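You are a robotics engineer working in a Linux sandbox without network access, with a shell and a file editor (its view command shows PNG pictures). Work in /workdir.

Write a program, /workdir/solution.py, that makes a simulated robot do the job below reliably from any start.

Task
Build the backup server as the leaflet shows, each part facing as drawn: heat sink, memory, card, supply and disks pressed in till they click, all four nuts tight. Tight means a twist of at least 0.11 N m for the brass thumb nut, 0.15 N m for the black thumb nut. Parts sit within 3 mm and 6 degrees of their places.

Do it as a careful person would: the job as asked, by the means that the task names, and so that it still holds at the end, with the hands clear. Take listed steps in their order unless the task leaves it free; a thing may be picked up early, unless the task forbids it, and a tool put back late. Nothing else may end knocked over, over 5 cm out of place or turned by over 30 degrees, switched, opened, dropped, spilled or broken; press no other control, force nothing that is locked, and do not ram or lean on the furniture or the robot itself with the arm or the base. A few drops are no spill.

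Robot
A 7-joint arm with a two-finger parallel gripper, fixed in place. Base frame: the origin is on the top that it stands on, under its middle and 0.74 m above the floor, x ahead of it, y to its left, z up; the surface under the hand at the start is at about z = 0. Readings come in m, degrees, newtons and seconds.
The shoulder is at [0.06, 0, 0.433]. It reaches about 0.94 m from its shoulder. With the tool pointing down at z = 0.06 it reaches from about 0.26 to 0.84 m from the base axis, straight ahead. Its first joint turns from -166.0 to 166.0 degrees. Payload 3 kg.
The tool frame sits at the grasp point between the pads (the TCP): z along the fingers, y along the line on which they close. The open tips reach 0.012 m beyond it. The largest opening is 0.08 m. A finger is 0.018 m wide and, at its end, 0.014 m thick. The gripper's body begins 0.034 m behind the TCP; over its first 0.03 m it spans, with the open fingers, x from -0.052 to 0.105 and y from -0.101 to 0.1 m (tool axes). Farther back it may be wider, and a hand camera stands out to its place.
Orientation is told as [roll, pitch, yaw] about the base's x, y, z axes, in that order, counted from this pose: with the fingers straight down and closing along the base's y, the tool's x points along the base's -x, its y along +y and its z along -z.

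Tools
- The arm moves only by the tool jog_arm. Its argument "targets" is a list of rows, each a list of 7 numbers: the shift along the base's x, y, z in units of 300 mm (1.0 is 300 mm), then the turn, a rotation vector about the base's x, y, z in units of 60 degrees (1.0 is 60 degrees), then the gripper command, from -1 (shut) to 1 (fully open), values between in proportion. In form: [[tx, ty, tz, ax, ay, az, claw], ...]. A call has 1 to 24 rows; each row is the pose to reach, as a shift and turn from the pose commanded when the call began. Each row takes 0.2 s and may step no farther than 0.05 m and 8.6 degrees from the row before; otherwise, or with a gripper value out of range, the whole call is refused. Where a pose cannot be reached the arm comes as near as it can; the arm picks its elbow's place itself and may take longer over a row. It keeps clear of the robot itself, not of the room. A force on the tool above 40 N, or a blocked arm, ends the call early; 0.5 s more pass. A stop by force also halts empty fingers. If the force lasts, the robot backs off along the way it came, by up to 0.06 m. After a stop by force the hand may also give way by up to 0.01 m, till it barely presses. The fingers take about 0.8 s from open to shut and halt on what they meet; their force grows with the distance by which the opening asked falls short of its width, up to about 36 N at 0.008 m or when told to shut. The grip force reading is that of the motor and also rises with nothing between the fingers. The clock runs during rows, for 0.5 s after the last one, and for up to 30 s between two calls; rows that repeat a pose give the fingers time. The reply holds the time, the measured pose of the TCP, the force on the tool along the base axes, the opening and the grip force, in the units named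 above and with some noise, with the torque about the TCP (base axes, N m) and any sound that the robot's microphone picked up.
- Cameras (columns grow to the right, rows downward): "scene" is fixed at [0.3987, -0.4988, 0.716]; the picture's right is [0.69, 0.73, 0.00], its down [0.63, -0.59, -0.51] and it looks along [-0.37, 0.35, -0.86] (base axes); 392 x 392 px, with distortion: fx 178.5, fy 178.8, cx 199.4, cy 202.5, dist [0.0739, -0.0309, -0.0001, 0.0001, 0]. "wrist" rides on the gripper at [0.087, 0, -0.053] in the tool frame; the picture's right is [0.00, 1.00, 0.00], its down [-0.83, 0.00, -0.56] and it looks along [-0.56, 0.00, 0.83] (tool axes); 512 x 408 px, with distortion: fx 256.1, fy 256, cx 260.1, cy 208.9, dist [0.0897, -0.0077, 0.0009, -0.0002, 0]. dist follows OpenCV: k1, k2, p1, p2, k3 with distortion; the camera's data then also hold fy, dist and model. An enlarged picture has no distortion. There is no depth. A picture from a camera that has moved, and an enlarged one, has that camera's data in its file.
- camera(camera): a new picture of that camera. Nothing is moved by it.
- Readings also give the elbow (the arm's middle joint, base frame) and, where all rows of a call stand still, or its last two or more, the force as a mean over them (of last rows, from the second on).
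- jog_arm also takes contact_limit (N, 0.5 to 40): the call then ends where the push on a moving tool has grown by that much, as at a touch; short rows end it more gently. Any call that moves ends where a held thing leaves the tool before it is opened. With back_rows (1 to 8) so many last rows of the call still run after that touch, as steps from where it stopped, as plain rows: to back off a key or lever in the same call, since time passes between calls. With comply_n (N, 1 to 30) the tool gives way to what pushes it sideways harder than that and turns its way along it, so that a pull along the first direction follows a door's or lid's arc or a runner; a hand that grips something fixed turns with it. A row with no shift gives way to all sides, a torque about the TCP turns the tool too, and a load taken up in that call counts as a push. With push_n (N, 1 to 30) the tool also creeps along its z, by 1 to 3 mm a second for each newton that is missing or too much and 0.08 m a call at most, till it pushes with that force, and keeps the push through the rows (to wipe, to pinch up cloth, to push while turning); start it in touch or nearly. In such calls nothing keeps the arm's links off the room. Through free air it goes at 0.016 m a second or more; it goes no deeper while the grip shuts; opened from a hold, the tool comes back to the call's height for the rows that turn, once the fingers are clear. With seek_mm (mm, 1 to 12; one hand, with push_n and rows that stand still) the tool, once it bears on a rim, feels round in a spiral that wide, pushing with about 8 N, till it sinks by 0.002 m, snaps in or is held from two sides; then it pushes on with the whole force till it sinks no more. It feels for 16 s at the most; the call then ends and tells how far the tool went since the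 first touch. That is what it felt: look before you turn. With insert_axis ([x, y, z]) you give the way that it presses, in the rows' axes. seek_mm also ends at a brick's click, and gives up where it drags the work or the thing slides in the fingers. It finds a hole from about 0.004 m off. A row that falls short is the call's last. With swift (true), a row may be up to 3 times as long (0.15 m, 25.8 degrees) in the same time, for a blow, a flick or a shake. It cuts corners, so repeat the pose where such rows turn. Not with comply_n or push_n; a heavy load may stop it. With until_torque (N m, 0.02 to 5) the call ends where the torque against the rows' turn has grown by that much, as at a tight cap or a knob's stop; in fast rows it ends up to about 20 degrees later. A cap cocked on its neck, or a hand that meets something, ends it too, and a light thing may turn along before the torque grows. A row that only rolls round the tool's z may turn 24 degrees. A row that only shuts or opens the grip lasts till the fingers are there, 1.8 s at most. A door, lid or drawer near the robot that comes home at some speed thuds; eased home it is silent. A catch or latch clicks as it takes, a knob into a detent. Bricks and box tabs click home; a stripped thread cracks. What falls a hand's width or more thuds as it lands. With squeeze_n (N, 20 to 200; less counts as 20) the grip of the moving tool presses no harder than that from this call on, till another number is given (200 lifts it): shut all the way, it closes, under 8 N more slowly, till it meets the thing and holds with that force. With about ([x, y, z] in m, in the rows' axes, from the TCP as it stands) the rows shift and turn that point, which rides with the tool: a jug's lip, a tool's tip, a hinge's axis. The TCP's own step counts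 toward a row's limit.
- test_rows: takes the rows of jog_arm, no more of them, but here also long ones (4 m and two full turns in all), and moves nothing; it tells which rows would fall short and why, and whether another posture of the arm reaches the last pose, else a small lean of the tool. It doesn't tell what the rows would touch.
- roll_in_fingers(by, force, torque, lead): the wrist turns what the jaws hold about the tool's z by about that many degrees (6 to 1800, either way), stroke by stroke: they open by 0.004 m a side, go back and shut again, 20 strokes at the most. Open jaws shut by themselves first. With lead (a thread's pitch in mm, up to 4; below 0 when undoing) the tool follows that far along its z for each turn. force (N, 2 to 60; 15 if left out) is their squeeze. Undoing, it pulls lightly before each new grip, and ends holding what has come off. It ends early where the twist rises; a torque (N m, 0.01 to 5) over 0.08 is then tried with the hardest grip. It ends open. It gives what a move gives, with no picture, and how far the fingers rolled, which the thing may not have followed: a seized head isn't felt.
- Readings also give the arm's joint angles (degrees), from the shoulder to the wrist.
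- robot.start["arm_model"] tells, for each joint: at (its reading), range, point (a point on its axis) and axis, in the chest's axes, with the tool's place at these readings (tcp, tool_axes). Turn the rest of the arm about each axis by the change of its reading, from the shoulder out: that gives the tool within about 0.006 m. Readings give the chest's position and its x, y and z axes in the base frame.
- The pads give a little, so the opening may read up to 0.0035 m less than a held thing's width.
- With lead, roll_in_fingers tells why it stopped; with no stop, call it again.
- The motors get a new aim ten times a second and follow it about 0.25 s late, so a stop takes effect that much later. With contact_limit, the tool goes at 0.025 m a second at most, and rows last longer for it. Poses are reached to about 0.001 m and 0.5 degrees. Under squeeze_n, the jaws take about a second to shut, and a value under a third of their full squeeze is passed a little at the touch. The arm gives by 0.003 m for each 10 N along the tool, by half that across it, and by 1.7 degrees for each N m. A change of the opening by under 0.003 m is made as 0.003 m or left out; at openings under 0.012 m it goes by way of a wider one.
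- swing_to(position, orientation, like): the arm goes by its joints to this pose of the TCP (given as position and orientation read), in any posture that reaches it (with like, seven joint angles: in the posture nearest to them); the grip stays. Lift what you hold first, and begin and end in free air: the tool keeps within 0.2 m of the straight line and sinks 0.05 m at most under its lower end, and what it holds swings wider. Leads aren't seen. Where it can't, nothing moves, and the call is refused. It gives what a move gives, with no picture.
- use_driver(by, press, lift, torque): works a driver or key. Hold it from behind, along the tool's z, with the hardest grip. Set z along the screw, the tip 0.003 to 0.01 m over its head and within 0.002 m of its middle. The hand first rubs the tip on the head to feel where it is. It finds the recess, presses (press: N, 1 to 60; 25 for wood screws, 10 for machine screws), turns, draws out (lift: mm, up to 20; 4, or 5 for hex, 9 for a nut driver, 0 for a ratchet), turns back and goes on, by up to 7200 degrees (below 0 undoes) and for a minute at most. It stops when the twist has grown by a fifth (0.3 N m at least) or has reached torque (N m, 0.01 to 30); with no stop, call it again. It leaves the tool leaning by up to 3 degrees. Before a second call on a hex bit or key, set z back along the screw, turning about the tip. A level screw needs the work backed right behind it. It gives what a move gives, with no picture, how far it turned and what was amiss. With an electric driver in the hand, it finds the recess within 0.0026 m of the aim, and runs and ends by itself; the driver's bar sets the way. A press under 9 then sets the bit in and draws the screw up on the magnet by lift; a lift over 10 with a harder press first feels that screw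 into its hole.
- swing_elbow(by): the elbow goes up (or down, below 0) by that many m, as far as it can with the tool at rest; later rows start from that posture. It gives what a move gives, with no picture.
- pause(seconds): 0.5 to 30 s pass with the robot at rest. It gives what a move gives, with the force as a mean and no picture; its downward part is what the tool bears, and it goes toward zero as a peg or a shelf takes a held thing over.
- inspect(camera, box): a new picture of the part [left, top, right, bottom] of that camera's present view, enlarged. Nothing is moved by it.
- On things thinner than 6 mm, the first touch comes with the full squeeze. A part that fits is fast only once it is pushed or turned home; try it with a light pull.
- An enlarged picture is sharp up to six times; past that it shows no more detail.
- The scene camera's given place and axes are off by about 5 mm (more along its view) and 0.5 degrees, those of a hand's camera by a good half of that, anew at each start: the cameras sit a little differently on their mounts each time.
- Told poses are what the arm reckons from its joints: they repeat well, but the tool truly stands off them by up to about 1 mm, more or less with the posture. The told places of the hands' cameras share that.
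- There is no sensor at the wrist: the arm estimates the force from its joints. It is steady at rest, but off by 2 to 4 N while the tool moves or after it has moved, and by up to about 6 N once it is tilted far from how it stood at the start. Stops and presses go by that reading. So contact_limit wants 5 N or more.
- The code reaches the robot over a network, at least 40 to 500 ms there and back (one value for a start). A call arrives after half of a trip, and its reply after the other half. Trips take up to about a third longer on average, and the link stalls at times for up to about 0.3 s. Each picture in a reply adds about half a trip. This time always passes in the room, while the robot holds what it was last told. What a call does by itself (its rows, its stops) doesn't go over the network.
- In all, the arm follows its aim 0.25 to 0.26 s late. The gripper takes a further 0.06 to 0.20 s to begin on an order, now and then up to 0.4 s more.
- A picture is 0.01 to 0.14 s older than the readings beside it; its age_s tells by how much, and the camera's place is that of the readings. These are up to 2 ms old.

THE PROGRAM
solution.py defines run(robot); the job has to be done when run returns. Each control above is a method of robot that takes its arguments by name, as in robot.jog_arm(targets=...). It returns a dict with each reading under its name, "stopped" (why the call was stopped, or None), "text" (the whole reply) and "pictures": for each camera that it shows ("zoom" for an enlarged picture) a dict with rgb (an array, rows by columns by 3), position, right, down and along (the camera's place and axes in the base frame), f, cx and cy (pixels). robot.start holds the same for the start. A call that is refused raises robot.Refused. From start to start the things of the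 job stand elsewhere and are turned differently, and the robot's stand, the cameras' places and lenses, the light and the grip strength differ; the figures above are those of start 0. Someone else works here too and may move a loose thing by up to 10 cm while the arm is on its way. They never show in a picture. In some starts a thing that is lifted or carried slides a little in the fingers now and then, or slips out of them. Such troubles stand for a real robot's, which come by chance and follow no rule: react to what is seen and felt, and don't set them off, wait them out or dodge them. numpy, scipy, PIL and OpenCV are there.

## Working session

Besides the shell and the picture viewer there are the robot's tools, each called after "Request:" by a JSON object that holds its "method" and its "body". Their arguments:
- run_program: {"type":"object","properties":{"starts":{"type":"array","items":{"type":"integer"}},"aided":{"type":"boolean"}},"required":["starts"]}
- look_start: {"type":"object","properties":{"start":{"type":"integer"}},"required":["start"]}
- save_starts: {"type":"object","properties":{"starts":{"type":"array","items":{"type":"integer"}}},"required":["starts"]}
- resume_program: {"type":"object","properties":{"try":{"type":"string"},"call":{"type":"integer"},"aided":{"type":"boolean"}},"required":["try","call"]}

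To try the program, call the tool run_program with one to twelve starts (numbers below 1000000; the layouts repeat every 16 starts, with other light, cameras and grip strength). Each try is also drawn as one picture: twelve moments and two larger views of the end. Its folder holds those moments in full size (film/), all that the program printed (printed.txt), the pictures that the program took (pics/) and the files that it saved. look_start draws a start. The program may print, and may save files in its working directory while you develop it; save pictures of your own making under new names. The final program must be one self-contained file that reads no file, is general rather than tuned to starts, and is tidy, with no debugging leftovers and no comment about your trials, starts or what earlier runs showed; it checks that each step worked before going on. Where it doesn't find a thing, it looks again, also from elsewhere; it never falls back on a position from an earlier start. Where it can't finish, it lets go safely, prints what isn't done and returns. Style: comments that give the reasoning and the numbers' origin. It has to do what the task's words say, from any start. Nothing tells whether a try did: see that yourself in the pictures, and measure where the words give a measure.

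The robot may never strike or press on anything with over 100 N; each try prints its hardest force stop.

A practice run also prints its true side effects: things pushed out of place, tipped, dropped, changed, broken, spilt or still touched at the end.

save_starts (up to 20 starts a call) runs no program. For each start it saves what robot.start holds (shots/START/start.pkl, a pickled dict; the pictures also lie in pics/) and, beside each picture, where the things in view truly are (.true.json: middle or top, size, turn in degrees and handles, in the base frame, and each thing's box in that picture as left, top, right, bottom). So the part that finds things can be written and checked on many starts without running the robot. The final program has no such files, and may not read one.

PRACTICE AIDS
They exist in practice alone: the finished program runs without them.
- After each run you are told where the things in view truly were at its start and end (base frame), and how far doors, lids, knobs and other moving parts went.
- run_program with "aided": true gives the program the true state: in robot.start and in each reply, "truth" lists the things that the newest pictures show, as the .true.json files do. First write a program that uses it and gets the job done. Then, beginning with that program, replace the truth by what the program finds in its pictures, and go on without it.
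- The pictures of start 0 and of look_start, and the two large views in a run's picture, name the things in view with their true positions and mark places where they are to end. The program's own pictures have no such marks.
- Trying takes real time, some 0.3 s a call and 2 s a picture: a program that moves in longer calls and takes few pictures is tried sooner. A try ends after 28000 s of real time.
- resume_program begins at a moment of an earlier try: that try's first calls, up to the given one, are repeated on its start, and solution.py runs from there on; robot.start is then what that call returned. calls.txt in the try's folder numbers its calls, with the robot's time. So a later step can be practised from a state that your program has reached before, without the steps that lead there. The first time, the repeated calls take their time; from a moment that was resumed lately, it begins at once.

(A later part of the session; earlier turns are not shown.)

```bash
cd /workdir; cat src/45_scene.py
```

```text
# ---------------------------------------------------------------------------------------------------------------------
# The scene: what lies where
# ---------------------------------------------------------------------------------------------------------------------

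MAT, STAND = 8 * MM, 16 * MM  # heights of the mats, and of the processor's stand on one
TABLE = Boxes.of([(-1000, 1000, -1000, 1000, -100, 0)])
# Before anything is known: the tallest part is 131 mm, and the leaflet stands somewhere beyond half a metre.
ANY_PART = Boxes.of([(-1000, 1000, -1000, 1000, -100, 140)])
UNKNOWN_ROOM = Boxes.join([ANY_PART] + [Boxes.of([(500, 1000, -200, 200, 0, 270)]).placed(at(0, 0, 0, a)) for a in (-70, -35, 0, 35)])
# Places to look down from, in the chassis' frame (mm): over the mats at its two ends, then farther afield.
LOOKOUTS = [(320, -90), (290, 100), (-300, 70), (-330, -130), (-430, 40), (-200, -60), (0, -20), (200, 20), (400, 130),
            (500, -180), (200, -260), (-200, -260), (-500, -180)]
SURVEY_HEIGHT = 0.36


class Thing:
    def __init__(self, kind, pose):
        self.kind, self.pose = kind, pose
        self.fitted = False  # True once it is built in
        self.level = None  # the height of what it was set down on
        self.views = []  # close pictures from several sides, kept while it lies as it fell
        self.attempts = 0  # at fetching it

    @property
    def hull(self):
        return self.kind.hull.placed(self.pose)

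    @property
    def middle(self):
        return self.pose @ self.kind.shape.middle

    @property
    def lowest(self):
        hull = self.hull
        return (hull.centres[:, 2] - (abs(hull.axes[:, 2]) * hull.halves).sum(1)).min()

    def flattened(self):
        """The same part turned about its middle till it lies level, and which of its axes is then upright."""
        up = np.argmax(abs(self.pose.R[2]))
        upward = self.pose.R[:, up] * np.sign(self.pose.R[2, up])
        turn = Rotation.align_vectors([Z], [upward])[0].as_matrix() @ self.pose.R
        return Thing(self.kind, Pose(self.middle - turn @ self.kind.shape.middle, turn)), np.arange(3) == up

    def gap_to(self, boxes):
        return self.kind.hull.gaps(self.pose.t[None], self.pose.R[None], boxes)[0]

    def overlaps(self, other):
        """Whether two parts reach into each other by more than errors of measuring explain."""
        return self.gap_to(other.hull) < (-0.002 if other.kind is self.kind else -0.005)


def grid(centre, radius, step):
    line = np.arange(-radius, radius + step, step)
    spots = np.stack(np.meshgrid(line, line), -1).reshape(-1, 2)
    return spots[norm(spots) <= radius] + centre[:2]


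class Scene:
    """Takes pictures with the wrist camera and keeps track of the things that they show."""

    def __init__(self, arm):
        self.arm = arm
        self.lens = arm.robot.start["pictures"]["wrist"]
        self.camera = arm.pose.inv @ View(self.lens, Pose()).told  # in the tool frame
        self.mount, self.white = Pose(), None
        self.chassis = self.leaflet = None
        self.things, self.fixtures, self.lost, self.sketches = [], [], [], {}
        self.mat_spots = []  # where the pictures showed the mats' colour

    def obstacles(self, *without):
        if self.leaflet is None:
            return UNKNOWN_ROOM
        return Boxes.join([TABLE, self.leaflet.hull] + [t.hull for t in self.things + self.fixtures if t not in without])

    def screens(self):
        hand, plate = (Shape([(c, h + 0.001, False, None) for c, h in zip(boxes.centres, boxes.halves)])
                       for boxes in (fingers(self.arm.width), PLATE))
        sheet = [(LEAFLET_SHEET, self.leaflet.pose @ LEAFLET_SLOPE)] if self.leaflet else []
        return [(hand, self.arm.pose), (plate, Pose())] + sheet + [(t.kind.shape, t.pose) for t in self.things + self.fixtures]

    def shoot(self, box):
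        picture = self.arm.robot.inspect(camera="wrist", box=[int(round(b)) for b in box])["pictures"]["zoom"]
        return View(picture, self.mount, self.screens(), self.white)

    def wide(self):
        return self.shoot([0, 0, *self.lens["rgb"].shape[1::-1]])

    def quarters(self):
        half = np.array(self.lens["rgb"].shape[1::-1]) // 2
        return [self.shoot([*(corner * half), *((corner + 1) * half)]) for corner in np.array([[0, 0], [1, 0], [0, 1], [1, 1]])]

    def close_up(self, points, margin, sought=None):
        """A picture enlarged as far as it still takes in these points with a margin (m); sharp up to six times."""
        local = (self.arm.pose @ self.camera @ self.mount).inv @ points
        depth = np.maximum(local[:, 2:], 0.02)
        flat = local[:, :2] / depth
        pixels = flat * (1 + self.lens["dist"][0] * np.minimum(norm(flat), 1.3) ** 2)[:, None] * self.lens["f"]
        size = np.array(self.lens["rgb"].shape[1::-1])
        low, high = (np.clip(pick(pixels + side * margin / depth * self.lens["f"], 0) + (self.lens["cx"], self.lens["cy"]), 0, size)
                     for pick, side in ((np.min, -1), (np.max, 1)))
        extent = size * max(((high - low) / size).max(), 1 / 6)
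        corner = np.clip((low + high - extent) / 2, 0, size - extent)
        view = self.shoot([*corner, *(corner + extent)])
        # The part that is sought may have moved, so it hides nothing at its old place.
        view.screens = [(shape, pose) for shape, pose in view.screens if not sought or pose is not sought.pose]
        return view

    def go_look(self, target, distance, slant=0, unlike=None):
        """Brings the camera's axis onto a point, by the easiest yaw, and no nearer than is safe. Returns whether it
        got there. The way of looking differs by 22 degrees or more from `unlike`, if that is given."""
        clearance = Clearance(Boxes.join([self.obstacles(), ANY_PART]), self.arm.opening)
        ahead = math.degrees(math.atan2(target[1], target[0]))
        tilt = math.degrees(math.acos(self.camera.R[2, 2]))
        for turn in (0, 35, -35, 70, -70, 110, -110, 180):
            R = tool_turn(ahead + turn, tilt - slant)
            if unlike is not None and R @ self.camera.R[:, 2] @ unit(unlike) > math.cos(math.radians(22)):
                continue
            poses = [Pose(target - R @ (self.camera @ (d * Z)), R) for d in distance + np.arange(0, 0.13, 0.02)]
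            poses = list(itertools.compress(poses, clearance.are_open(*clearance.gaps(*stack(poses)))))[:1]
            if poses and clearance.joint_room(poses) > 4 and self.arm.travel(poses, clearance):
                return True
        return False

    def sketch(self, kind, rest):
        if (kind, rest) not in self.sketches:
            self.sketches[kind, rest] = Sketch(kind.shape, kind.colour_in(rest), RESTS[rest])
        return self.sketches[kind, rest]

    def tint(self, kind, pose, views):
        """The share of a part's most telling colour that the pictures show where it should be."""
        sketch = self.sketch(kind, kind.rest_at(pose))
        points = sketch.rest.inv @ sketch.groups[1][0]
        values = []
        for view in views:
            maps, stride = view.clues(2)
            pixels = view.project(pose @ points[view.in_sight(kind.shape, pose, points)])
            values += list(maps[(*(np.rint(pixels[:, ::-1]).astype(int) // stride).T, sketch.key_layer)])
        return np.sum(values, dtype=float) / 255 / (len(values) + 3)

    def measure(self, kind, guess, views, spread, pivot=None):
        """A part's pose near a guess, and how sure that is, from 0 to 1."""
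        views = [v for v in views if v.shows(v.project(guess @ kind.shape.middle), -0.5 * kind.shape.radius * v.f / 0.3)] or views
        pose, share = fit(kind.shape, guess, views, spread, pivot)
        return pose, share * min(1, 0.3 + 1.2 * self.tint(kind, pose, views))

    def candidates(self, kind, views, centre, radius, fallen):
        """Where round a point the pictures may show a part of this kind: (sureness, pose), best first."""
        found, by_edges = [], fallen and kind.period
        heights = np.arange(0, 0.07, 0.02) if fallen else [0, MAT] + [STAND] * (kind is PROCESSOR)
        if by_edges:  # a box that may lie any way is tried on the straight edges that the pictures show
            edges = edges_in_space(views)
            edges = edges[norm((edges.mean(1) - centre)[:, :2]) < radius + kind.shape.radius][:500]
            middles, turns = boxes_on(edges, kind.hull.halves[0])
            lowest = middles[:, 2] - abs(turns[:, 2]) @ kind.hull.halves[0]
            middles += turns @ (kind.shape.middle - kind.hull.centres[0])
            possible = (lowest > -0.008) & (lowest < 0.12) & (norm((middles - centre)[:, :2]) < radius)
            nearest = np.argmax(turns[:, 2] @ np.array([turn[2] for turn in RESTS.values()]).T, 1)
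            LOG("   edges", len(edges), int(possible.sum()))
        for rest in kind.rests if fallen else kind.usual_rests:
            sketch = self.sketch(kind, rest)
            period = 360 if "on" in rest.split() else kind.period
            if by_edges:
                chosen = possible & (nearest == list(RESTS).index(rest))
                seeds = sketch.from_poses(views, middles[chosen], turns[chosen])
            else:
                seeds = sketch.from_grid(views, self.free_spots(centre, radius, fallen), heights, period, fallen)
            places = sketch.refine(views, *seeds, period, 2 * kind.count + 2, fallen)
            for place, rating in zip(places, sketch.rate(places, views, 0.002, 120, fallen)):
                if rating > 0.45:
                    tip = 1.5 if rest == "upright" and not fallen else 6
                    pose, sureness = self.measure(kind, sketch.pose(place), views, (1.5, 1.5, 2.5, tip, tip, 3))
                    likely = self.likelihood(Thing(kind, pose)) if fallen else 1
                    found.append((math.sqrt(sureness * rating) * likely, pose))
        return sorted(found, key=lambda entry: -entry[0])

    def find_chassis(self):
        """Looks ahead and to both sides till it sees the chassis; returns its pose and the pictures."""
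        views = []
        for bearing in (0, -35, 35, -70, 70):
            if self.go_look(rot(2, bearing) @ [0.35, 0, 0], 0.42):
                views.append(self.wide())
                if self.chassis is None:
                    self.white = table_grey(views)
                for view in views:
                    view.white, view.screens = self.white, view.screens[:2]
                sketch = self.sketch(CHASSIS, "upright")
                seeds = sketch.from_grid(views, lambda step: grid(np.array([0.3, 0]), 0.3, step), [0], 360)
                places = sketch.refine(views, *seeds, 360, 3)
                found = [fit(CHASSIS.shape, sketch.pose(p), views[-1:], (4, 4, 3, 0.4, 0.4, 1)) for p in places]
                pose, share = max(found, key=lambda entry: entry[1], default=(None, 0))
                LOG("chassis", [round(f[1], 2) for f in found])
                if share > (0.45 if self.chassis is None else 0.35):  # later on, parts hide much of it
                    return pose, views
        raise Trouble("the chassis is not to be seen")

    def move_build(self, change):
        for thing in self.things:
            if thing.fitted:
                thing.pose = (change @ thing.pose).squared()

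    def set_up(self):
        """Finds the chassis, learns from it how the camera is mounted, and finds the leaflet behind it."""
        self.arm.set_opening(0)
        pose, views = self.find_chassis()
        # Rolling the hand on the spot shows the camera's place about the tool's axis.
        bearing = math.degrees(math.atan2(pose.t[1], pose.t[0]))
        for yaw in (-85, -10, 65, 140):
            tool = Pose(rot(2, bearing) @ [0.375, 0, 0.26], tool_turn(bearing + yaw))
            if self.arm.travel([tool], Clearance(UNKNOWN_ROOM, 0)):
                views.append(self.wide())
        self.mount, pose = calibrate(CHASSIS.shape, pose, views)
        self.chassis = Thing(CHASSIS, pose)
        self.chassis.fitted = True
        self.things.append(self.chassis)
        for view in views:
            view.camera = view.told @ self.mount
            view.screens.append((CHASSIS.shape, pose))
        found = [fit(LEAFLET.shape, pose @ at(x, y, 0), views, (20, 5, 0.3, 0.1, 0.1, 3))
                 for x in (-40, 0, 40) for y in range(135, 250, 12)]
        place, share = max(found, key=lambda entry: entry[1])
        LOG("mount", self.mount.t / MM, turn_between(np.eye(3), self.mount.R), "chassis", pose.t / MM, pose.yaw,
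            "leaflet", (pose.inv @ place).t / MM, (pose.inv @ place).yaw, sorted(round(f[1], 2) for f in found)[::-4])
        # A leaflet that was not made out is taken to stand as near as it can.
        self.leaflet = Thing(LEAFLET, place if share > 0.4 else pose @ at(0, 135, 0))

    def missing(self):
        return [kind for kind in KINDS if sum(thing.kind is kind for thing in self.things) < kind.count]

    def free_spots(self, centre, radius, fallen):
        """A function that gives, for a grid step, the spots to try around a point; only a fallen part lies on others."""
        taken = Boxes.join([t.hull for t in self.things if not fallen] + [LEAFLET_GROUND.placed(self.leaflet.pose)])

        def spots(step):
            places = grid(centre, radius, step)
            offsets = np.pad(places[:, None] - taken.centres[:, :2], ((0, 0), (0, 0), (0, 1)))
            return places[(abs(np.einsum("kji,nkj->nki", taken.axes, offsets)) > taken.halves + 0.004).any(2).all(1)]
        return spots

    def has_room(self, thing):
        others = [other for other in self.things + [self.leaflet] if other is not thing]
        return thing.lowest > -0.006 and not any(map(thing.overlaps, others))

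    def likelihood(self, thing):
        """Whether a part can lie like this: 0 inside something else, 1 if its middle is over what it touches.
        Between these is a part that seems to hang in the air, for it may lie on something unknown."""
        if not self.has_room(thing) or thing.gap_to(self.obstacles(thing)) > 0.02:
            return 0
        points = thing.hull.lattice(0.004)
        touching = points[self.obstacles(thing).distances(points) < 0.004, :2].astype(np.float32)
        is_borne = len(touching) and cv2.pointPolygonTest(cv2.convexHull(touching), tuple(thing.middle[:2]), True) > -0.004
        return 1 if is_borne else 0.85

    def levels(self, thing):
        """The heights at which a loose part may rest: table, mat or stand, or the top of something below it."""
        if thing.level is not None:
            return [thing.level]
        others = Boxes.join([other.hull for other in self.things + self.fixtures if other is not thing])
        offsets = np.einsum("kji,kj->ki", others.axes, (thing.middle - others.centres) * [1, 1, 0])
        tops = others.centres[:, 2] + (abs(others.axes[:, 2]) * others.halves).sum(1)
        below = (abs(offsets) < others.halves + 0.003).all(1) & (abs(tops - thing.lowest) < 0.012)
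        return np.unique(np.round([0, MAT] + [STAND] * (thing.kind is PROCESSOR) + list(tops[below]), 4))

    def examine(self, thing, views):
        """Corrects a loose part's pose from close pictures; returns how sure that is."""
        kind, found, levels = thing.kind, [], self.levels(thing)
        for guess in [thing.pose] + [thing.pose @ at(0, 0, 0, 180)] * (kind.period == 360):
            for spread, doubt in (((4, 4, 5, 12, 12, 6), 0.14), ((2.5, 2.5, 3, 2, 2, 3), 0.1)):
                free, sureness = self.measure(kind, guess, views, spread)
                found.append((sureness - doubt / len(views) ** 2, sureness, free))
            # One picture tells distance and slant poorly. If the part may well lie flat at a known level, it does.
            for start, level in itertools.product((guess, free), levels):
                flat, upright = Thing(kind, start).flattened()
                sight = flat.middle - views[-1].camera.t
                spread = np.r_[np.where(upright, 0.2, 2), np.where(upright, 2.5, 0.05)]
                pose, sureness = self.measure(kind, flat.pose.shifted(sight * (level - flat.lowest) / sight[2]), views, spread)
                found.append((sureness, sureness, pose))
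        _, sureness, pose = max(found, key=lambda entry: entry[0])
        LOG("  examine", [view.name for view in views], kind.name, [round(float(f[1]), 2) for f in found], pose.t / MM, round(pose.yaw), round(pose.tilt, 1))
        if kind.period == 0:  # a round part's spin is free: on its side its y is taken to be level, else it is kept
            on_side = abs(pose.R[2, 2]) < 0.85
            pose = pose @ at(0, 0, 0, math.degrees(math.atan2(pose.R[2, 1], pose.R[2, 0])) if on_side
                             else -(thing.pose.inv @ pose).yaw)
        if sureness > 0.45:
            thing.pose = pose
        return sureness

    def refresh(self, thing):
        """Measures a loose part anew from close by; returns whether it is still about there."""
        view = self.close_up(thing.pose @ thing.kind.shape.corners, 0.012, thing)
        if thing.views and self.examine(thing, thing.views + [view]) > 0.45:
            if self.measure(thing.kind, thing.pose, [view], [0.3] * 6)[1] > 0.45:  # the older pictures still hold
                return True
        return self.examine(thing, [view]) > 0.45

    def look_again(self, thing):
        """Looks at a loose part from farther off, in case glare or a poor angle hid it."""
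        return any(self.go_look(thing.middle, 0.25, slant) and self.refresh(thing) for slant in (35, 5))

    def lose(self, thing):
        self.things.remove(thing)
        self.lost.append(thing)

    def loose(self, kind):
        return [thing for thing in self.things if thing.kind is kind and not thing.fitted]

    def lookouts(self):
        return [self.chassis.pose @ (np.array([x, y, 0]) * MM) for x, y in LOOKOUTS]

    def scan(self, centre):
        """Looks for the missing parts from where the camera is, and checks each in an enlarged picture."""
        views = self.quarters()
        self.note_mats(views, centre)
        for kind in KINDS:
            known, tried = -1, []
            while kind in self.missing() and known < len(self.things):  # one find may bring out another behind it
                known = len(self.things)
                for promise, guess in self.candidates(kind, views, centre, 0.25, False):
                    thing = Thing(kind, guess)
                    if (promise < 0.45 or kind not in self.missing() or not self.has_room(thing) or len(tried) > 9
                            or any(norm(middle - thing.middle) < 0.004 for middle in tried)):
                        continue
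                    tried.append(thing.middle)
                    view = self.close_up(thing.pose @ kind.shape.corners, 0.01)
                    sureness = self.examine(thing, [view]) * view.cover(kind.shape, thing.pose) ** 0.5
                    LOG("  %s %s %.2f" % (view.name, thing.kind.name, sureness), (thing.middle / MM).round(), round(thing.pose.yaw), round(thing.pose.tilt), self.has_room(thing))
                    if sureness > 0.5 and sureness * promise > 0.36 and self.has_room(thing) and thing.lowest < STAND + 0.006:
                        self.things.append(thing)
                        for view in views:
                            view.screens.append((kind.shape, thing.pose))

    def note_mats(self, views, centre):
        spots = np.pad(grid(centre, 0.3, 0.003), ((0, 0), (0, 1)), constant_values=MAT)
        for view in views:
            pixels = view.project(spots)
            u, v = pixels[view.shows(pixels)].astype(int).T
            self.mat_spots.append(spots[view.shows(pixels)][view.clues(1)[0][v, u, LAYERS["mat"]] > 200])

    def add_fixtures(self):
        """Takes in the two mats, as the largest patches of their colour, and the holders of the parts on them."""
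        cell, floor_plan = 0.004, np.zeros((500, 500), np.uint8)
        floor_plan[tuple((np.concatenate(self.mat_spots)[:, 1::-1] / cell + 250).astype(int).clip(0, 499).T)] = 1
        floor_plan = cv2.morphologyEx(floor_plan, cv2.MORPH_OPEN, np.ones((4, 4), np.uint8))
        floor_plan = cv2.morphologyEx(floor_plan, cv2.MORPH_CLOSE, np.ones((3, 3), np.uint8))
        patches = cv2.findContours(floor_plan, cv2.RETR_EXTERNAL, cv2.CHAIN_APPROX_SIMPLE)[0]
        for patch in sorted(patches, key=cv2.contourArea)[-2:]:
            middle, size, yaw = map(np.array, cv2.minAreaRect(patch))
            pose = Pose([*(middle - 249.5) * cell, 0], rot(2, yaw))
            self.fixtures.append(Thing(fixture(*size * cell / MM, (0, MAT / MM)), pose))
        for thing in self.things:
            if thing.kind in HOLDERS and thing.pose.tilt < 5:
                holder = Thing(HOLDERS[thing.kind], thing.flattened()[0].pose)
                if abs(holder.lowest - MAT) < 0.003:
                    self.fixtures.append(holder)

    def survey(self):
        """Looks over the table, from more and more places, till no part is missing."""
        for target in self.lookouts():
            if self.missing() and self.go_look(target, SURVEY_HEIGHT):
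                self.scan(target)
        self.add_fixtures()

    def look_from_two_sides(self, target, distance, shoot):
        """Pictures from two directions, which together tell how high things lie."""
        views = []
        for slant in (12, 25, 35, 5):
            sight = target - views[0].camera.t if views else None
            if self.go_look(target, distance, slant, sight):
                views += [view.play_down_known() for view in shoot()]
                if sight is not None:
                    break
        return views

    def search_around(self, kind, centre, tried):
        """Looks for a part that may lie any way up, tilted or on top of others; `tried` lists the false hunches."""
        views, most = self.look_from_two_sides(centre, 0.33, self.quarters), len(tried) + 3
        for promise, guess in self.candidates(kind, views, centre, 0.2, True):
            hunch = Thing(kind, guess)
            if promise < 0.45 or len(tried) == most or any(norm(middle - hunch.middle) < 0.012 for middle in tried):
                continue
            tried.append(hunch.middle)
            LOG(" hunch", views[0].name, kind.name, promise, (hunch.middle / MM).round(), round(guess.yaw), round(guess.tilt))
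            closer = self.look_from_two_sides(hunch.middle, 0.22, lambda: [self.close_up(guess @ kind.shape.corners, 0.018)])
            for sureness, pose in self.candidates(kind, closer, hunch.middle, 0.018, True)[:3]:
                thing = Thing(kind, pose)
                LOG("  closer", closer[0].name, len(closer), sureness, (thing.middle / MM).round(), round(pose.yaw), round(pose.tilt), self.has_room(thing))
                if sureness > 0.55 and self.examine(thing, closer) > 0.5 and self.has_room(thing):
                    thing.views = closer
                    self.things.append(thing)
                    return

    def find_again(self, kind):
        """Looks for a missing part round where it was last seen. If it is needed now, the search goes on all over."""
        self.arm.set_opening(0)
        near = [thing.middle * [1, 1, 0] for thing in self.lost if thing.kind is kind][-1:]
        farther, tried = sorted(self.lookouts(), key=lambda target: sum(norm(target - spot) for spot in near)), []
        for target in near + farther[:2 if self.loose(kind) else None]:
            if kind in self.missing():
                self.search_around(kind, target, tried)
        if not self.loose(kind):
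            raise Lost("the " + kind.name + " is not to be found")
```

```bash
cd /workdir; cat src/50_handling.py
```

```text
# ---------------------------------------------------------------------------------------------------------------------
# Handling: picking a part up and bringing it to its place
# ---------------------------------------------------------------------------------------------------------------------

# Where each part is gripped: a point in its frame (mm), the closing line's yaw (0 is along y) and its width there (mm).
# The tips reach 6 mm past the point, which keeps them clear of the rims and neighbours at the part's place.
DISK_HOLDS = [((18, 0, 108), 90, 29.4), ((0, 0, 88), 90, 69.7)]
HOLDS = {BOARD: [((*CHIPSET, 12), 0, 22), ((*CHIPSET, 22.5), 90, 22)],
         BRASS_NUT: [((0, 0, 17), 0, 17.5)],
         PROCESSOR: [((0, 0, 7.8), yaw, 33.8) for yaw in (0, 90)],
         HEAT_SINK: [((0, 0, 23), yaw, 46) for yaw in (0, 90)],
         MEMORY: [((0, 0, 21), 90, 68)],
         CARD: [((0, -12, 36), 90, 13.8), ((0, 0, 35), 0, 44)],
         SUPPLY: [((0, 0, 27), 0, 43.3)],
         FAN: [((0, 0, 40), 90, 15), ((0, 0, 39), 0, 50)],
         DISKS["blue"]: DISK_HOLDS, DISKS["orange"]: DISK_HOLDS,
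         BAR: [((0, 0, 8), 90, 16)],
         BLACK_NUT: [((0, 0, 16), 0, 22.5)]}
PAD_POINT = 6 * MM  # beyond the TCP
# Close to the robot's foot only narrow ranges of lean fit, so the small leans come in fine steps.
LEANS = sorted({*range(-132, 133, 12), *range(-52, 53, 4)})
ROUGH_LEANS = (0, 12, -12, 20, -20, 30, 38, 42, -36, 52, -52, 66)
ROUGH_DEPTHS = np.array([17, 14, 12, 10, 8.5, 7, 6, 5, 4, 3, 2]) * MM  # below the part's top; the deepest clear one counts
WIDEST = 0.073  # what the fingers can take with some play
PLAY, RELEASE = 9 * MM, 5 * MM  # the fingers open this much wider than the part, to take it and to let it go
HOVER = 12 * MM  # a part is lined up this far above where it first meets its seat
BACK = Pose(-0.05 * Z)  # drawn back like this from a grip, the camera has a good view of the part
TOUCH = 7  # N; the force reading wanders by up to 4 N while the arm moves
MAT_LEVEL = Boxes.of([(-1000, 1000, -1000, 1000, -100, MAT / MM)])
CARRY_FLOOR = Boxes.of([(-1000, 1000, -1000, 1000, -100, 50)])  # room for a low thing that someone has moved


class Grip:
    """The tool's pose in a part's frame, and the width there. The opening may read less than that by `give`."""

    def __init__(self, tool, width, cost=0.0, give=0.0045, square=None):
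        self.tool, self.width, self.cost, self.give = tool, width, cost, give
        self.square = square  # for a rough grip: the tool's pose if the pads turn the part square to them

    def opening(self, play):
        return min(self.width + play, FULL_OPENING)


def grips(kind):
    """All grips on a kind of part, the straight and deep ones first."""
    found = []
    for rank, (point, yaw, width) in enumerate(HOLDS[kind]):
        for turn, lean, back in itertools.product(range(0, 360, 180 if kind.period else 15), LEANS, (0, 1.5, 3, 4.5)):
            tool = Pose(np.array(point) * MM, tool_turn(yaw + turn, lean)) @ Pose(-(PAD_POINT + back * MM) * Z)
            bite = kind.shape.high[2] - min((tool @ (np.array([x, 0, 12]) * MM))[2] for x in (-9, 9))
            if abs(lean) > 45 or bite > 0.0035:  # how far the deeper corner of a tip gets below the part's top
                found.append(Grip(tool, width * MM, 0.2 * rank + 0.15 * back + 0.8 * bool(lean) + abs(lean) / 60))
    room = HAND.gaps(*stack([grip.tool for grip in found]), kind.hull)
    return sorted((grip for grip, gap in zip(found, room) if gap > 0.002), key=lambda grip: grip.cost)


def rough_grips(thing, obstacles):
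    """Grips from above on a part however it lies, good enough to move it or to turn it over."""
    kind, R, found = thing.kind, thing.pose.R, []
    up = np.argmax(abs(R[2]))
    first, upward = np.eye(3)[(up + 1) % 3], np.eye(3)[up] * np.sign(R[2, up])
    is_round = kind.period == 0 and up == 2
    for turn in range(0, 360, 15 if is_round else 90):
        # In the part's frame: along the pads, along the closing line, and up.
        axes = np.stack([first, np.cross(upward, first), upward], 1) @ rot(2, turn)
        low, high = np.array([kind.shape.extent(axis) for axis in axes.T]).T
        size, roll = high - low, math.degrees(math.asin(R[2] @ axes[:, 1]))
        # Where room is short the hand may come askew, or level over a part that slants.
        skews = [0 * Z] + [angle * Z for angle in (15, -15, 30, -30) if not is_round] + [-roll * X] * (3 < abs(roll) < 25)
        for skew, lean, aside in itertools.product(skews, ROUGH_LEANS, (0, -0.27, 0.27)):
            angle = math.radians(norm(skew))
            width = size[1] / math.cos(angle) + min(0.018, size[0 if skew[2] else 2]) * math.tan(angle)
            if width > WIDEST:
                continue
            # The tips' lowest corner goes to some depth, and the middle of what the pads then cover goes on the spot.
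            turned, corner = tool_turn(0, lean), np.array([-9 * np.sign(lean), 0, 12]) * MM
            inwards, sunk = turned @ (PAD_POINT * Z - corner), size[1] / 2 * abs(math.sin(math.radians(skew[0])))
            depths = ROUGH_DEPTHS[ROUGH_DEPTHS < size[2] + 0.004]
            spot = (low + high) / 2 + aside * size * X
            tips = spot - np.minimum(1, np.minimum(depths, size[2]) / 2 / inwards[2])[:, None] * inwards
            tips[:, 2] = high[2] - depths - sunk
            squares = [Pose(R=axes) @ Pose(tip - turned @ corner, turned) for tip in tips]
            tools = [nudged(Pose(), Pose(axes @ spot, axes), np.r_[0, 0, 0, skew]) @ square for square in squares]
            clear = fingers(min(width + PLAY, FULL_OPENING)).gaps(*stack([thing.pose @ t for t in tools]), obstacles, 0.003)
            i = np.argmax(clear > 0.0012)
            if clear[i] > 0.0012 and HAND.gaps(*stack([tools[i]]), kind.hull)[0] > 0.002:
                shallow = max(0, 1 - depths[i] / min(size[2] - 0.001, 0.01))
                cost = 1.8 + abs(lean) / 60 + 1.5 * abs(aside) + 2 * shallow + norm(skew) ** 0.5 / 4
                found.append(Grip(tools[i], width, cost, width - 0.6 * size[1], squares[i]))
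    return found


def quarter_turns(kind, turn):
    """How many turns about a closing line bring a part upright from a rest. Upside down counts as the worst."""
    up = np.argmax(abs(turn[2]))
    if up == 2:
        return 0 if turn[2, 2] > 0 else 3
    return 1 if (kind.shape.high - kind.shape.low)[1 - up] < WIDEST else 2


def alike(kind, pose):
    """All poses in which a part looks as it does in this one."""
    return [pose @ at(0, 0, 0, yaw) for yaw in range(0, 360, kind.period or 15)]


class Handler:
    def __init__(self, scene):
        self.scene, self.arm = scene, scene.arm
        self.held = self.grip = self.taken = None  # `taken` is the tool's pose on the part when it last moved there
        self.grips = {kind: grips(kind) for kind in KINDS}
        self.rough = None, []  # the pose that rough grips were last worked out for, and those grips
        self.bench = None  # the place that the mainboard came from: flat, free and easy to reach
        self.intent, self.failures = None, []  # the tool's pose that is being worked at, and those that did not work out

    def rough_grips(self, thing):
        if self.rough[0] is not thing.pose:
            # The ground that a part lies on counts, even where no mat is known.
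            ground = Boxes.of([span(thing.middle / MM, 120, 120, -50, min(thing.lowest, MAT) / MM - 0.3)])
            self.rough = thing.pose, rough_grips(thing, Boxes.join([self.scene.obstacles(thing), ground]))
        return self.rough[1]

    def ease(self, tool, clearance, rise=0.05):
        """How comfortably the tool gets to a pose and away again: up to 2, and below 0 where it cannot."""
        if tool.R[2, 2] > -0.35 or clearance.to_things([tool]) < 0.001 or HAND.gaps(*stack([tool]), MAT_LEVEL)[0] < 0.002:
            return -1
        above, back = tool.shifted(rise * Z), tool @ BACK
        way = line(tool, above) + line(tool, back)
        gap = min(clearance.to_things(way), 0.5 * clearance.to_body(way) + 0.001)
        room = clearance.joint_room([tool, above]) if gap > 0.001 else 0
        failed = sum(math.exp(-(norm(turn_between(other.R, tool.R)) / 12) ** 2)
                     for other in self.failures if norm(other.t - tool.t) < 0.02)
        return (min(gap / 0.006, 1) + min(room / 12, 1)) * 0.35 ** failed if room > 2 else -1

    def is_reached(self, tools, hover, clearance):
        """The costly checks: a way in to these poses, and the arm's own word where they are close to its body."""
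        way = next(clearance.ways_out([hover, *tools]), None)
        nearer = [tool.shifted(0.002 * unit((SHOULDER - tool.t) * [1, 1, 0])) for tool in tools]
        return way is not None and all(clearance.to_body([tool]) > 0.015 or self.arm.can_reach(tool, clearance.opening)
                                       for tool in nearer + line(hover, way[0], 0.03))

    def choose(self, thing, goals, entry, roughly):
        """The best grip with the best of the goals for it, or None if no grip suits both the part and a goal."""
        obstacles, known = self.scene.obstacles(thing), {}
        options = sorted(self.grips[thing.kind] + (self.rough_grips(thing) if roughly else []), key=lambda grip: grip.cost)
        # A part that looks the same when turned round is still best left facing as it came.
        goal_costs = [norm(turn_between(thing.pose.R, goal.R)) / (150 if thing.kind.period else 900) for goal in goals]

        def key(tool, opening):
            return tuple(np.round(np.r_[tool.t * 200, tool.R.ravel() * 5, opening * 100], 1) + 0)

        def ease(tool, opening, rise):
            if key(tool, opening) not in known:
                known[key(tool, opening)] = self.ease(tool, Clearance(obstacles, opening), rise)
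            return known[key(tool, opening)]

        def holds_up(grip, tool, play, hover):
            clearance = self.travelling(thing, grip, grip.opening(play))
            if not self.is_reached([tool], tool.shifted(hover * Z), clearance):
                known[key(tool, clearance.opening)] = -1
            return known[key(tool, clearance.opening)] > 0

        for _ in range(25):
            best, choice = -math.inf, None
            for grip in options:
                if 6 - grip.cost - min(goal_costs) < best:
                    break
                tool = thing.pose @ grip.tool
                here = ease(tool, grip.opening(PLAY), 0.05)
                merit = here - grip.cost - norm(turn_between(self.arm.aim.R, tool.R)) / 900
                for goal, cost in zip(goals, goal_costs) if here > 0 else ():
                    there = ease(goal @ grip.tool, grip.opening(RELEASE), entry + 0.03) if merit + 4 - cost > best else -1
                    if there > 0 and merit + 2 * there - cost > best:
                        best, choice = merit + 2 * there - cost, (grip, goal)
            if not choice:
                return None
            grip, goal = choice
            LOG("choose", thing.kind.name, best, "cost", grip.cost, "width", grip.width / MM, "lean", round(math.degrees(math.asin(0.999999 * grip.tool.R[2, 0]))), "yaw", round(Pose(R=goal.R @ grip.tool.R @ DOWN).yaw), len(known))
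            if (holds_up(grip, thing.pose @ grip.tool, PLAY, 0.02)
                    and holds_up(grip, goal @ grip.tool, RELEASE, entry + HOVER)):
                return choice
        return None

    def travelling(self, *carrying):
        """The clearance for longer moves, as things are now or with a given thing, grip and opening."""
        thing, grip, opening = carrying or (self.held, self.grip, self.arm.opening)
        load = thing and thing.kind.hull.placed(grip.tool.inv)
        return Clearance(Boxes.join([self.scene.obstacles(thing), CARRY_FLOOR]), opening, load)

    def rise(self):
        self.arm.rise(self.travelling())

    def come_over(self, hover, *onward):
        """Travels to open air near a pose and comes in to it, in a posture that can go on through further poses."""
        self.intent, clearance = onward[0], self.travelling()
        for above, outside in itertools.islice(clearance.ways_out([hover, *onward]), 3):
            if self.arm.travel([outside, above, hover, *onward], clearance):
                break
        else:
            raise Hindered("found no clear way to " + np.array2string(hover.t, precision=3))
        if not self.held:
            self.arm.go(above, hover)
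            return
        self.arm.go(above)
        # The part may have slid down in the fingers on its way, and then it touches early.
        if self.arm.follow([hover], step=0.005, contact_limit=TOUCH):
            self.arm.go(self.arm.aim.shifted(min(HOVER, above.t[2] - self.arm.aim.t[2]) * Z))

    def pick(self, thing, goals, entry, roughly=False):
        """Picks a part up with a grip that also suits one of the goals; returns that goal, or None if no grip does."""
        arm, scene, kind = self.arm, self.scene, thing.kind
        seen_from_afar = False
        for _ in range(4):
            choice = self.choose(thing, goals, entry, roughly)
            if not choice:
                return None
            grip, goal = choice
            arm.set_opening(grip.opening(PLAY))
            planned = thing.pose @ grip.tool
            self.come_over(planned @ BACK, planned)
            if not scene.refresh(thing) and not seen_from_afar:
                seen_from_afar = scene.look_again(thing)
                if not seen_from_afar:
                    scene.lose(thing)
                    raise Trouble("the " + kind.name + " is no longer where it was")
                continue
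            tool = thing.pose @ grip.tool
            LOG("pick", kind.name, "off plan", (tool.t - planned.t) / MM, turn_between(planned.R, tool.R))
            if (norm(tool.t - planned.t) < 0.01 and norm(turn_between(planned.R, tool.R)) < 8
                    and self.ease(tool.shifted(0.001 * Z), Clearance(scene.obstacles(thing), arm.opening)) > 0):
                break
            self.rise()
        else:
            raise Hindered("the " + kind.name + " is not seen the same way twice")
        arm.settle(tool @ Pose(-0.02 * Z))
        # A part that lies flat offers so little that the tips go down till they touch the ground.
        to_ground = 0.003 * Z * (grip.square is not None and thing.middle[2] - thing.lowest < 0.004)
        stopped = arm.shift(tool.t - arm.pose.t - to_ground, step=0.004, contact_limit=TOUCH)
        if stopped and norm(tool.t - arm.pose.t) > 0.003:
            self.back_off()
            raise Hindered("the fingers met something beside the " + kind.name)
        arm.set_opening(0)
        LOG("  gripped", arm.width / MM, (arm.pose.t - tool.t) / MM)
        if not -grip.give < arm.width - grip.width < 0.003:
            arm.set_opening(grip.opening(PLAY))
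            self.back_off()
            raise Hindered("the fingers did not close on the " + kind.name)
        self.bench = self.bench or thing.flattened()[0].pose
        self.held, self.taken, arm.has_lost_load = thing, thing.pose.inv @ arm.pose, False
        self.grip = Grip(self.taken, grip.width if grip.square is None else arm.width + 0.001)
        thing.level, thing.views = None, []
        arm.go(arm.aim.shifted(0.025 * Z), step=0.006)
        self.check_load()
        if grip.square is not None:  # the pads may have turned the part square to them, or part of the way
            view = scene.close_up(self.held_pose() @ kind.shape.corners, 0.018, thing)
            guesses = [arm.pose @ (self.taken @ Pose().towards(grip.tool.inv @ grip.square, share)).inv for share in (0, 0.5, 1)]
            found = [scene.measure(kind, guess, [view], (1.5, 1, 1.5, 3, 3, 3), self.taken @ Pose(PAD_POINT * Z)) for guess in guesses]
            pose, sureness = max(found, key=lambda entry: entry[1])
            LOG("  rough", view.name, [round(float(f[1]), 2) for f in found], (self.held_pose().inv @ pose).t / MM, turn_between(self.held_pose().R, pose.R))
            if sureness > 0.4:
                self.grip.tool = self.taken = pose.inv @ arm.pose
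        self.rise()
        return goal

    def held_pose(self):
        return self.arm.pose @ self.grip.tool.inv

    def has_dropped(self):
        return self.held is not None and (self.arm.has_lost_load
                                          or self.arm.width < min(self.grip.width - 0.006, self.grip.width / 2))

    def check_load(self):
        if self.has_dropped():
            raise Trouble("the " + self.held.kind.name + " slipped out")

    def look_at_load(self, in_doubt=False):
        """Measures how the part sits in the fingers now; returns whether it could."""
        self.check_load()
        thing, kind, pads = self.held, self.held.kind, self.taken @ Pose(PAD_POINT * Z)
        before = thing.pose = self.arm.pose @ self.taken.inv
        view = self.scene.close_up(before @ kind.shape.corners, 0.018, thing)
        pose, sureness = self.scene.measure(kind, before, [view], (0.7, 0.7, 0.5, 0.7, 0.8, 1.1), pads)
        LOG("  load", view.name, sureness, (before.inv @ pose).t / MM, turn_between(np.eye(3), (before.inv @ pose).R))
        # Between the pads a part can only slide in their plane (mm) and turn about the closing line.
        slides = itertools.product((0, -6, 6), (0, 5, 10, 15, 20, -5), (0, -10, 10, -20, 20))
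        to_beat, in_sight = sureness + 0.06, view.cover(kind.shape, before) + 0.01
        for x, z, turn in slides if in_doubt or sureness < 0.58 else [(0, 0, 0)]:
            guess = nudged(before, pads, np.array([x * MM, 0, z * MM, 0, turn, 0]))
            slid, share = self.scene.measure(kind, guess, [view], (3, 1.2, 3, 1.5, 5, 2.5), pads)
            merit = share * min(1, 0.1 + view.cover(kind.shape, slid) / in_sight) - 0.002 * norm(slid.t - before.t) / MM
            if merit > max(to_beat, 0.4):
                pose, sureness, to_beat, self.taken = slid, share, merit, slid.inv @ self.arm.pose
                LOG("  slid", sureness, (before.inv @ pose).t / MM, turn_between(np.eye(3), (before.inv @ pose).R))
        if sureness > 0.35:
            thing.pose, self.grip = pose, Grip(pose.inv @ self.arm.pose, self.grip.width)
        return sureness > 0.35

    def ease_with_load(self, goals, entry):
        """The goal that suits the present grip best, and its ease."""
        clearance = Clearance(self.scene.obstacles(self.held), self.grip.opening(RELEASE))
        return max(((self.ease(goal @ self.grip.tool, clearance, entry + 0.03), goal) for goal in goals),
                   key=lambda option: option[0], default=(-1, None))

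    def feel_in(self, goal):
        """Lets a part that stands on a rim feel for its hole; returns how far it then stays above a pose."""
        self.arm.run_rows([self.arm.aim] * 4, push_n=9, seek_mm=4, insert_axis=[0, 0, -1])
        LOG("  felt", (self.held_pose().t - goal.t) / MM, self.arm.force, self.arm.reply["text"][-230:].replace("\n", " "))
        self.check_load()
        return (self.held_pose().t - goal.t)[2]

    def lower(self, goal, beyond):
        """Lowers the held part till it touches or is a little beyond a pose; returns how far it stays above that."""
        way = (self.held_pose().t - goal.t)[2] + beyond
        self.arm.shift(-way * Z, step=0.002 if way < 0.035 else 0.004, contact_limit=TOUCH)
        self.check_load()
        LOG("  lowered", (self.held_pose().t - goal.t) / MM, self.arm.force)
        return (self.held_pose().t - goal.t)[2]

    def back_off(self):
        """Draws the hand back along the fingers, as far as it goes."""
        if not self.arm.follow([self.arm.aim @ Pose(-0.02 * Z)], 0.005):
            self.arm.follow([self.arm.aim @ BACK @ Pose(0.02 * Z)])

    def release(self):
        self.held.pose = self.held_pose()
        self.held = None
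        self.arm.set_opening(self.grip.opening(RELEASE))
        self.back_off()

    def set_down(self, goal, entry):
        """Sets the held part down for a new grip; `entry` is the depth of the holder there, if any."""
        thing, tool = self.held, goal @ self.grip.tool
        self.come_over(tool.shifted((entry + HOVER) * Z), tool)
        self.look_at_load()
        self.arm.settle((goal @ self.grip.tool).shifted((entry + 0.006) * Z), self.grip.tool.inv.t)
        short = self.lower(goal, 0.004)
        if entry and short > 0.004:
            short = self.feel_in(goal)
        if short > (0.004 if entry else 0.008):
            self.arm.shift(HOVER * Z, step=0.005)
            raise Hindered("the " + thing.kind.name + " does not come down where it should")
        self.release()
        thing.level = Thing(thing.kind, goal).lowest
        self.rise()

    def stopovers(self, thing):
        """Where to set a part down for a better grip, as poses and their entry: righted if possible, else as it lies."""
        kind, scene = thing.kind, self.scene
        others = [other for other in scene.things if other is not thing]

        def free(poses):
            taken = Boxes.join([other.hull for other in others + scene.fixtures if other.kind is not HOLDERS.get(kind)])
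            return list(itertools.compress(poses, kind.hull.gaps(*stack([p.shifted(0.004 * Z) for p in poses]), taken) > 0.002))

        holders = [pose for holder in scene.fixtures if holder.kind is HOLDERS.get(kind) for pose in alike(kind, holder.pose)]
        if holders:
            yield free(holders), HOLDERS[kind].shape.high[2]
        # With a small part, the hand turned on its side only clears the table if the part rests on something tall.
        tops = [other.pose @ (other.kind.shape.high * Z) for other in others
                if other.kind in (SUPPLY, HEAT_SINK) and other.pose.tilt < 8 and kind.shape.radius < 0.04]
        spots = [self.bench @ (x * X) for x in (0, 0.04, -0.04) if self.bench]
        spots = [spot for spot in spots if all(norm((other.middle - spot)[:2]) > 0.04 for other in others)][:1]
        lying, thin = thing.flattened()[0].pose.R, kind in (MEMORY, CARD)  # thin parts do not stand on an edge
        turns = [RESTS[rest] for rest in kind.rests
                 if quarter_turns(kind, RESTS[rest]) < quarter_turns(kind, lying) and not thin]
        turns = sorted(turns, key=lambda turn: quarter_turns(kind, turn)) + [lying] * bool(not thin or abs(lying[2, 2]) < 0.5)
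        for turn, point in itertools.product(turns, tops + spots if thin else spots + tops):
            resting = [Thing(kind, Pose(R=rot(2, yaw) @ turn)) for yaw in range(0, 360, 15)]
            yield free([part.pose.shifted(point - [*part.middle[:2], part.lowest]) for part in resting]), 0

    def put_back(self):
        """Gets rid of the held part: at a stopover, or else right below the hand."""
        self.held.pose = self.held_pose()
        for poses, entry in self.stopovers(self.held):
            ease, goal = self.ease_with_load(poses, entry)
            if ease > 0:
                try:
                    return self.set_down(goal, entry)
                except Hindered:
                    self.check_load()
        self.rise()
        self.arm.shift(-self.arm.pose.t * Z, step=0.004, contact_limit=TOUCH)
        self.release()
        self.rise()

    def fetch(self, thing, goals, entry):
        """Gets a part into the fingers in a grip that suits one of the goals, setting it down in between if need be."""
        visited = []
        for _ in range(5):
            goal = self.pick(thing, goals, entry)
            if goal:
                return goal
            visited.append(Thing(thing.kind, thing.pose))
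            for poses, depth in self.stopovers(thing):
                poses = [pose for pose in poses if not any(
                    norm(pose @ thing.kind.shape.middle - before.middle) < 0.01
                    and norm(turn_between(pose.R, before.pose.R)) < 55 for before in visited)]
                stopover = poses and self.pick(thing, poses, depth, True)
                if stopover:
                    self.set_down(stopover, depth)
                    break
            else:
                break
        raise Trouble("no grip suits the " + thing.kind.name)
```

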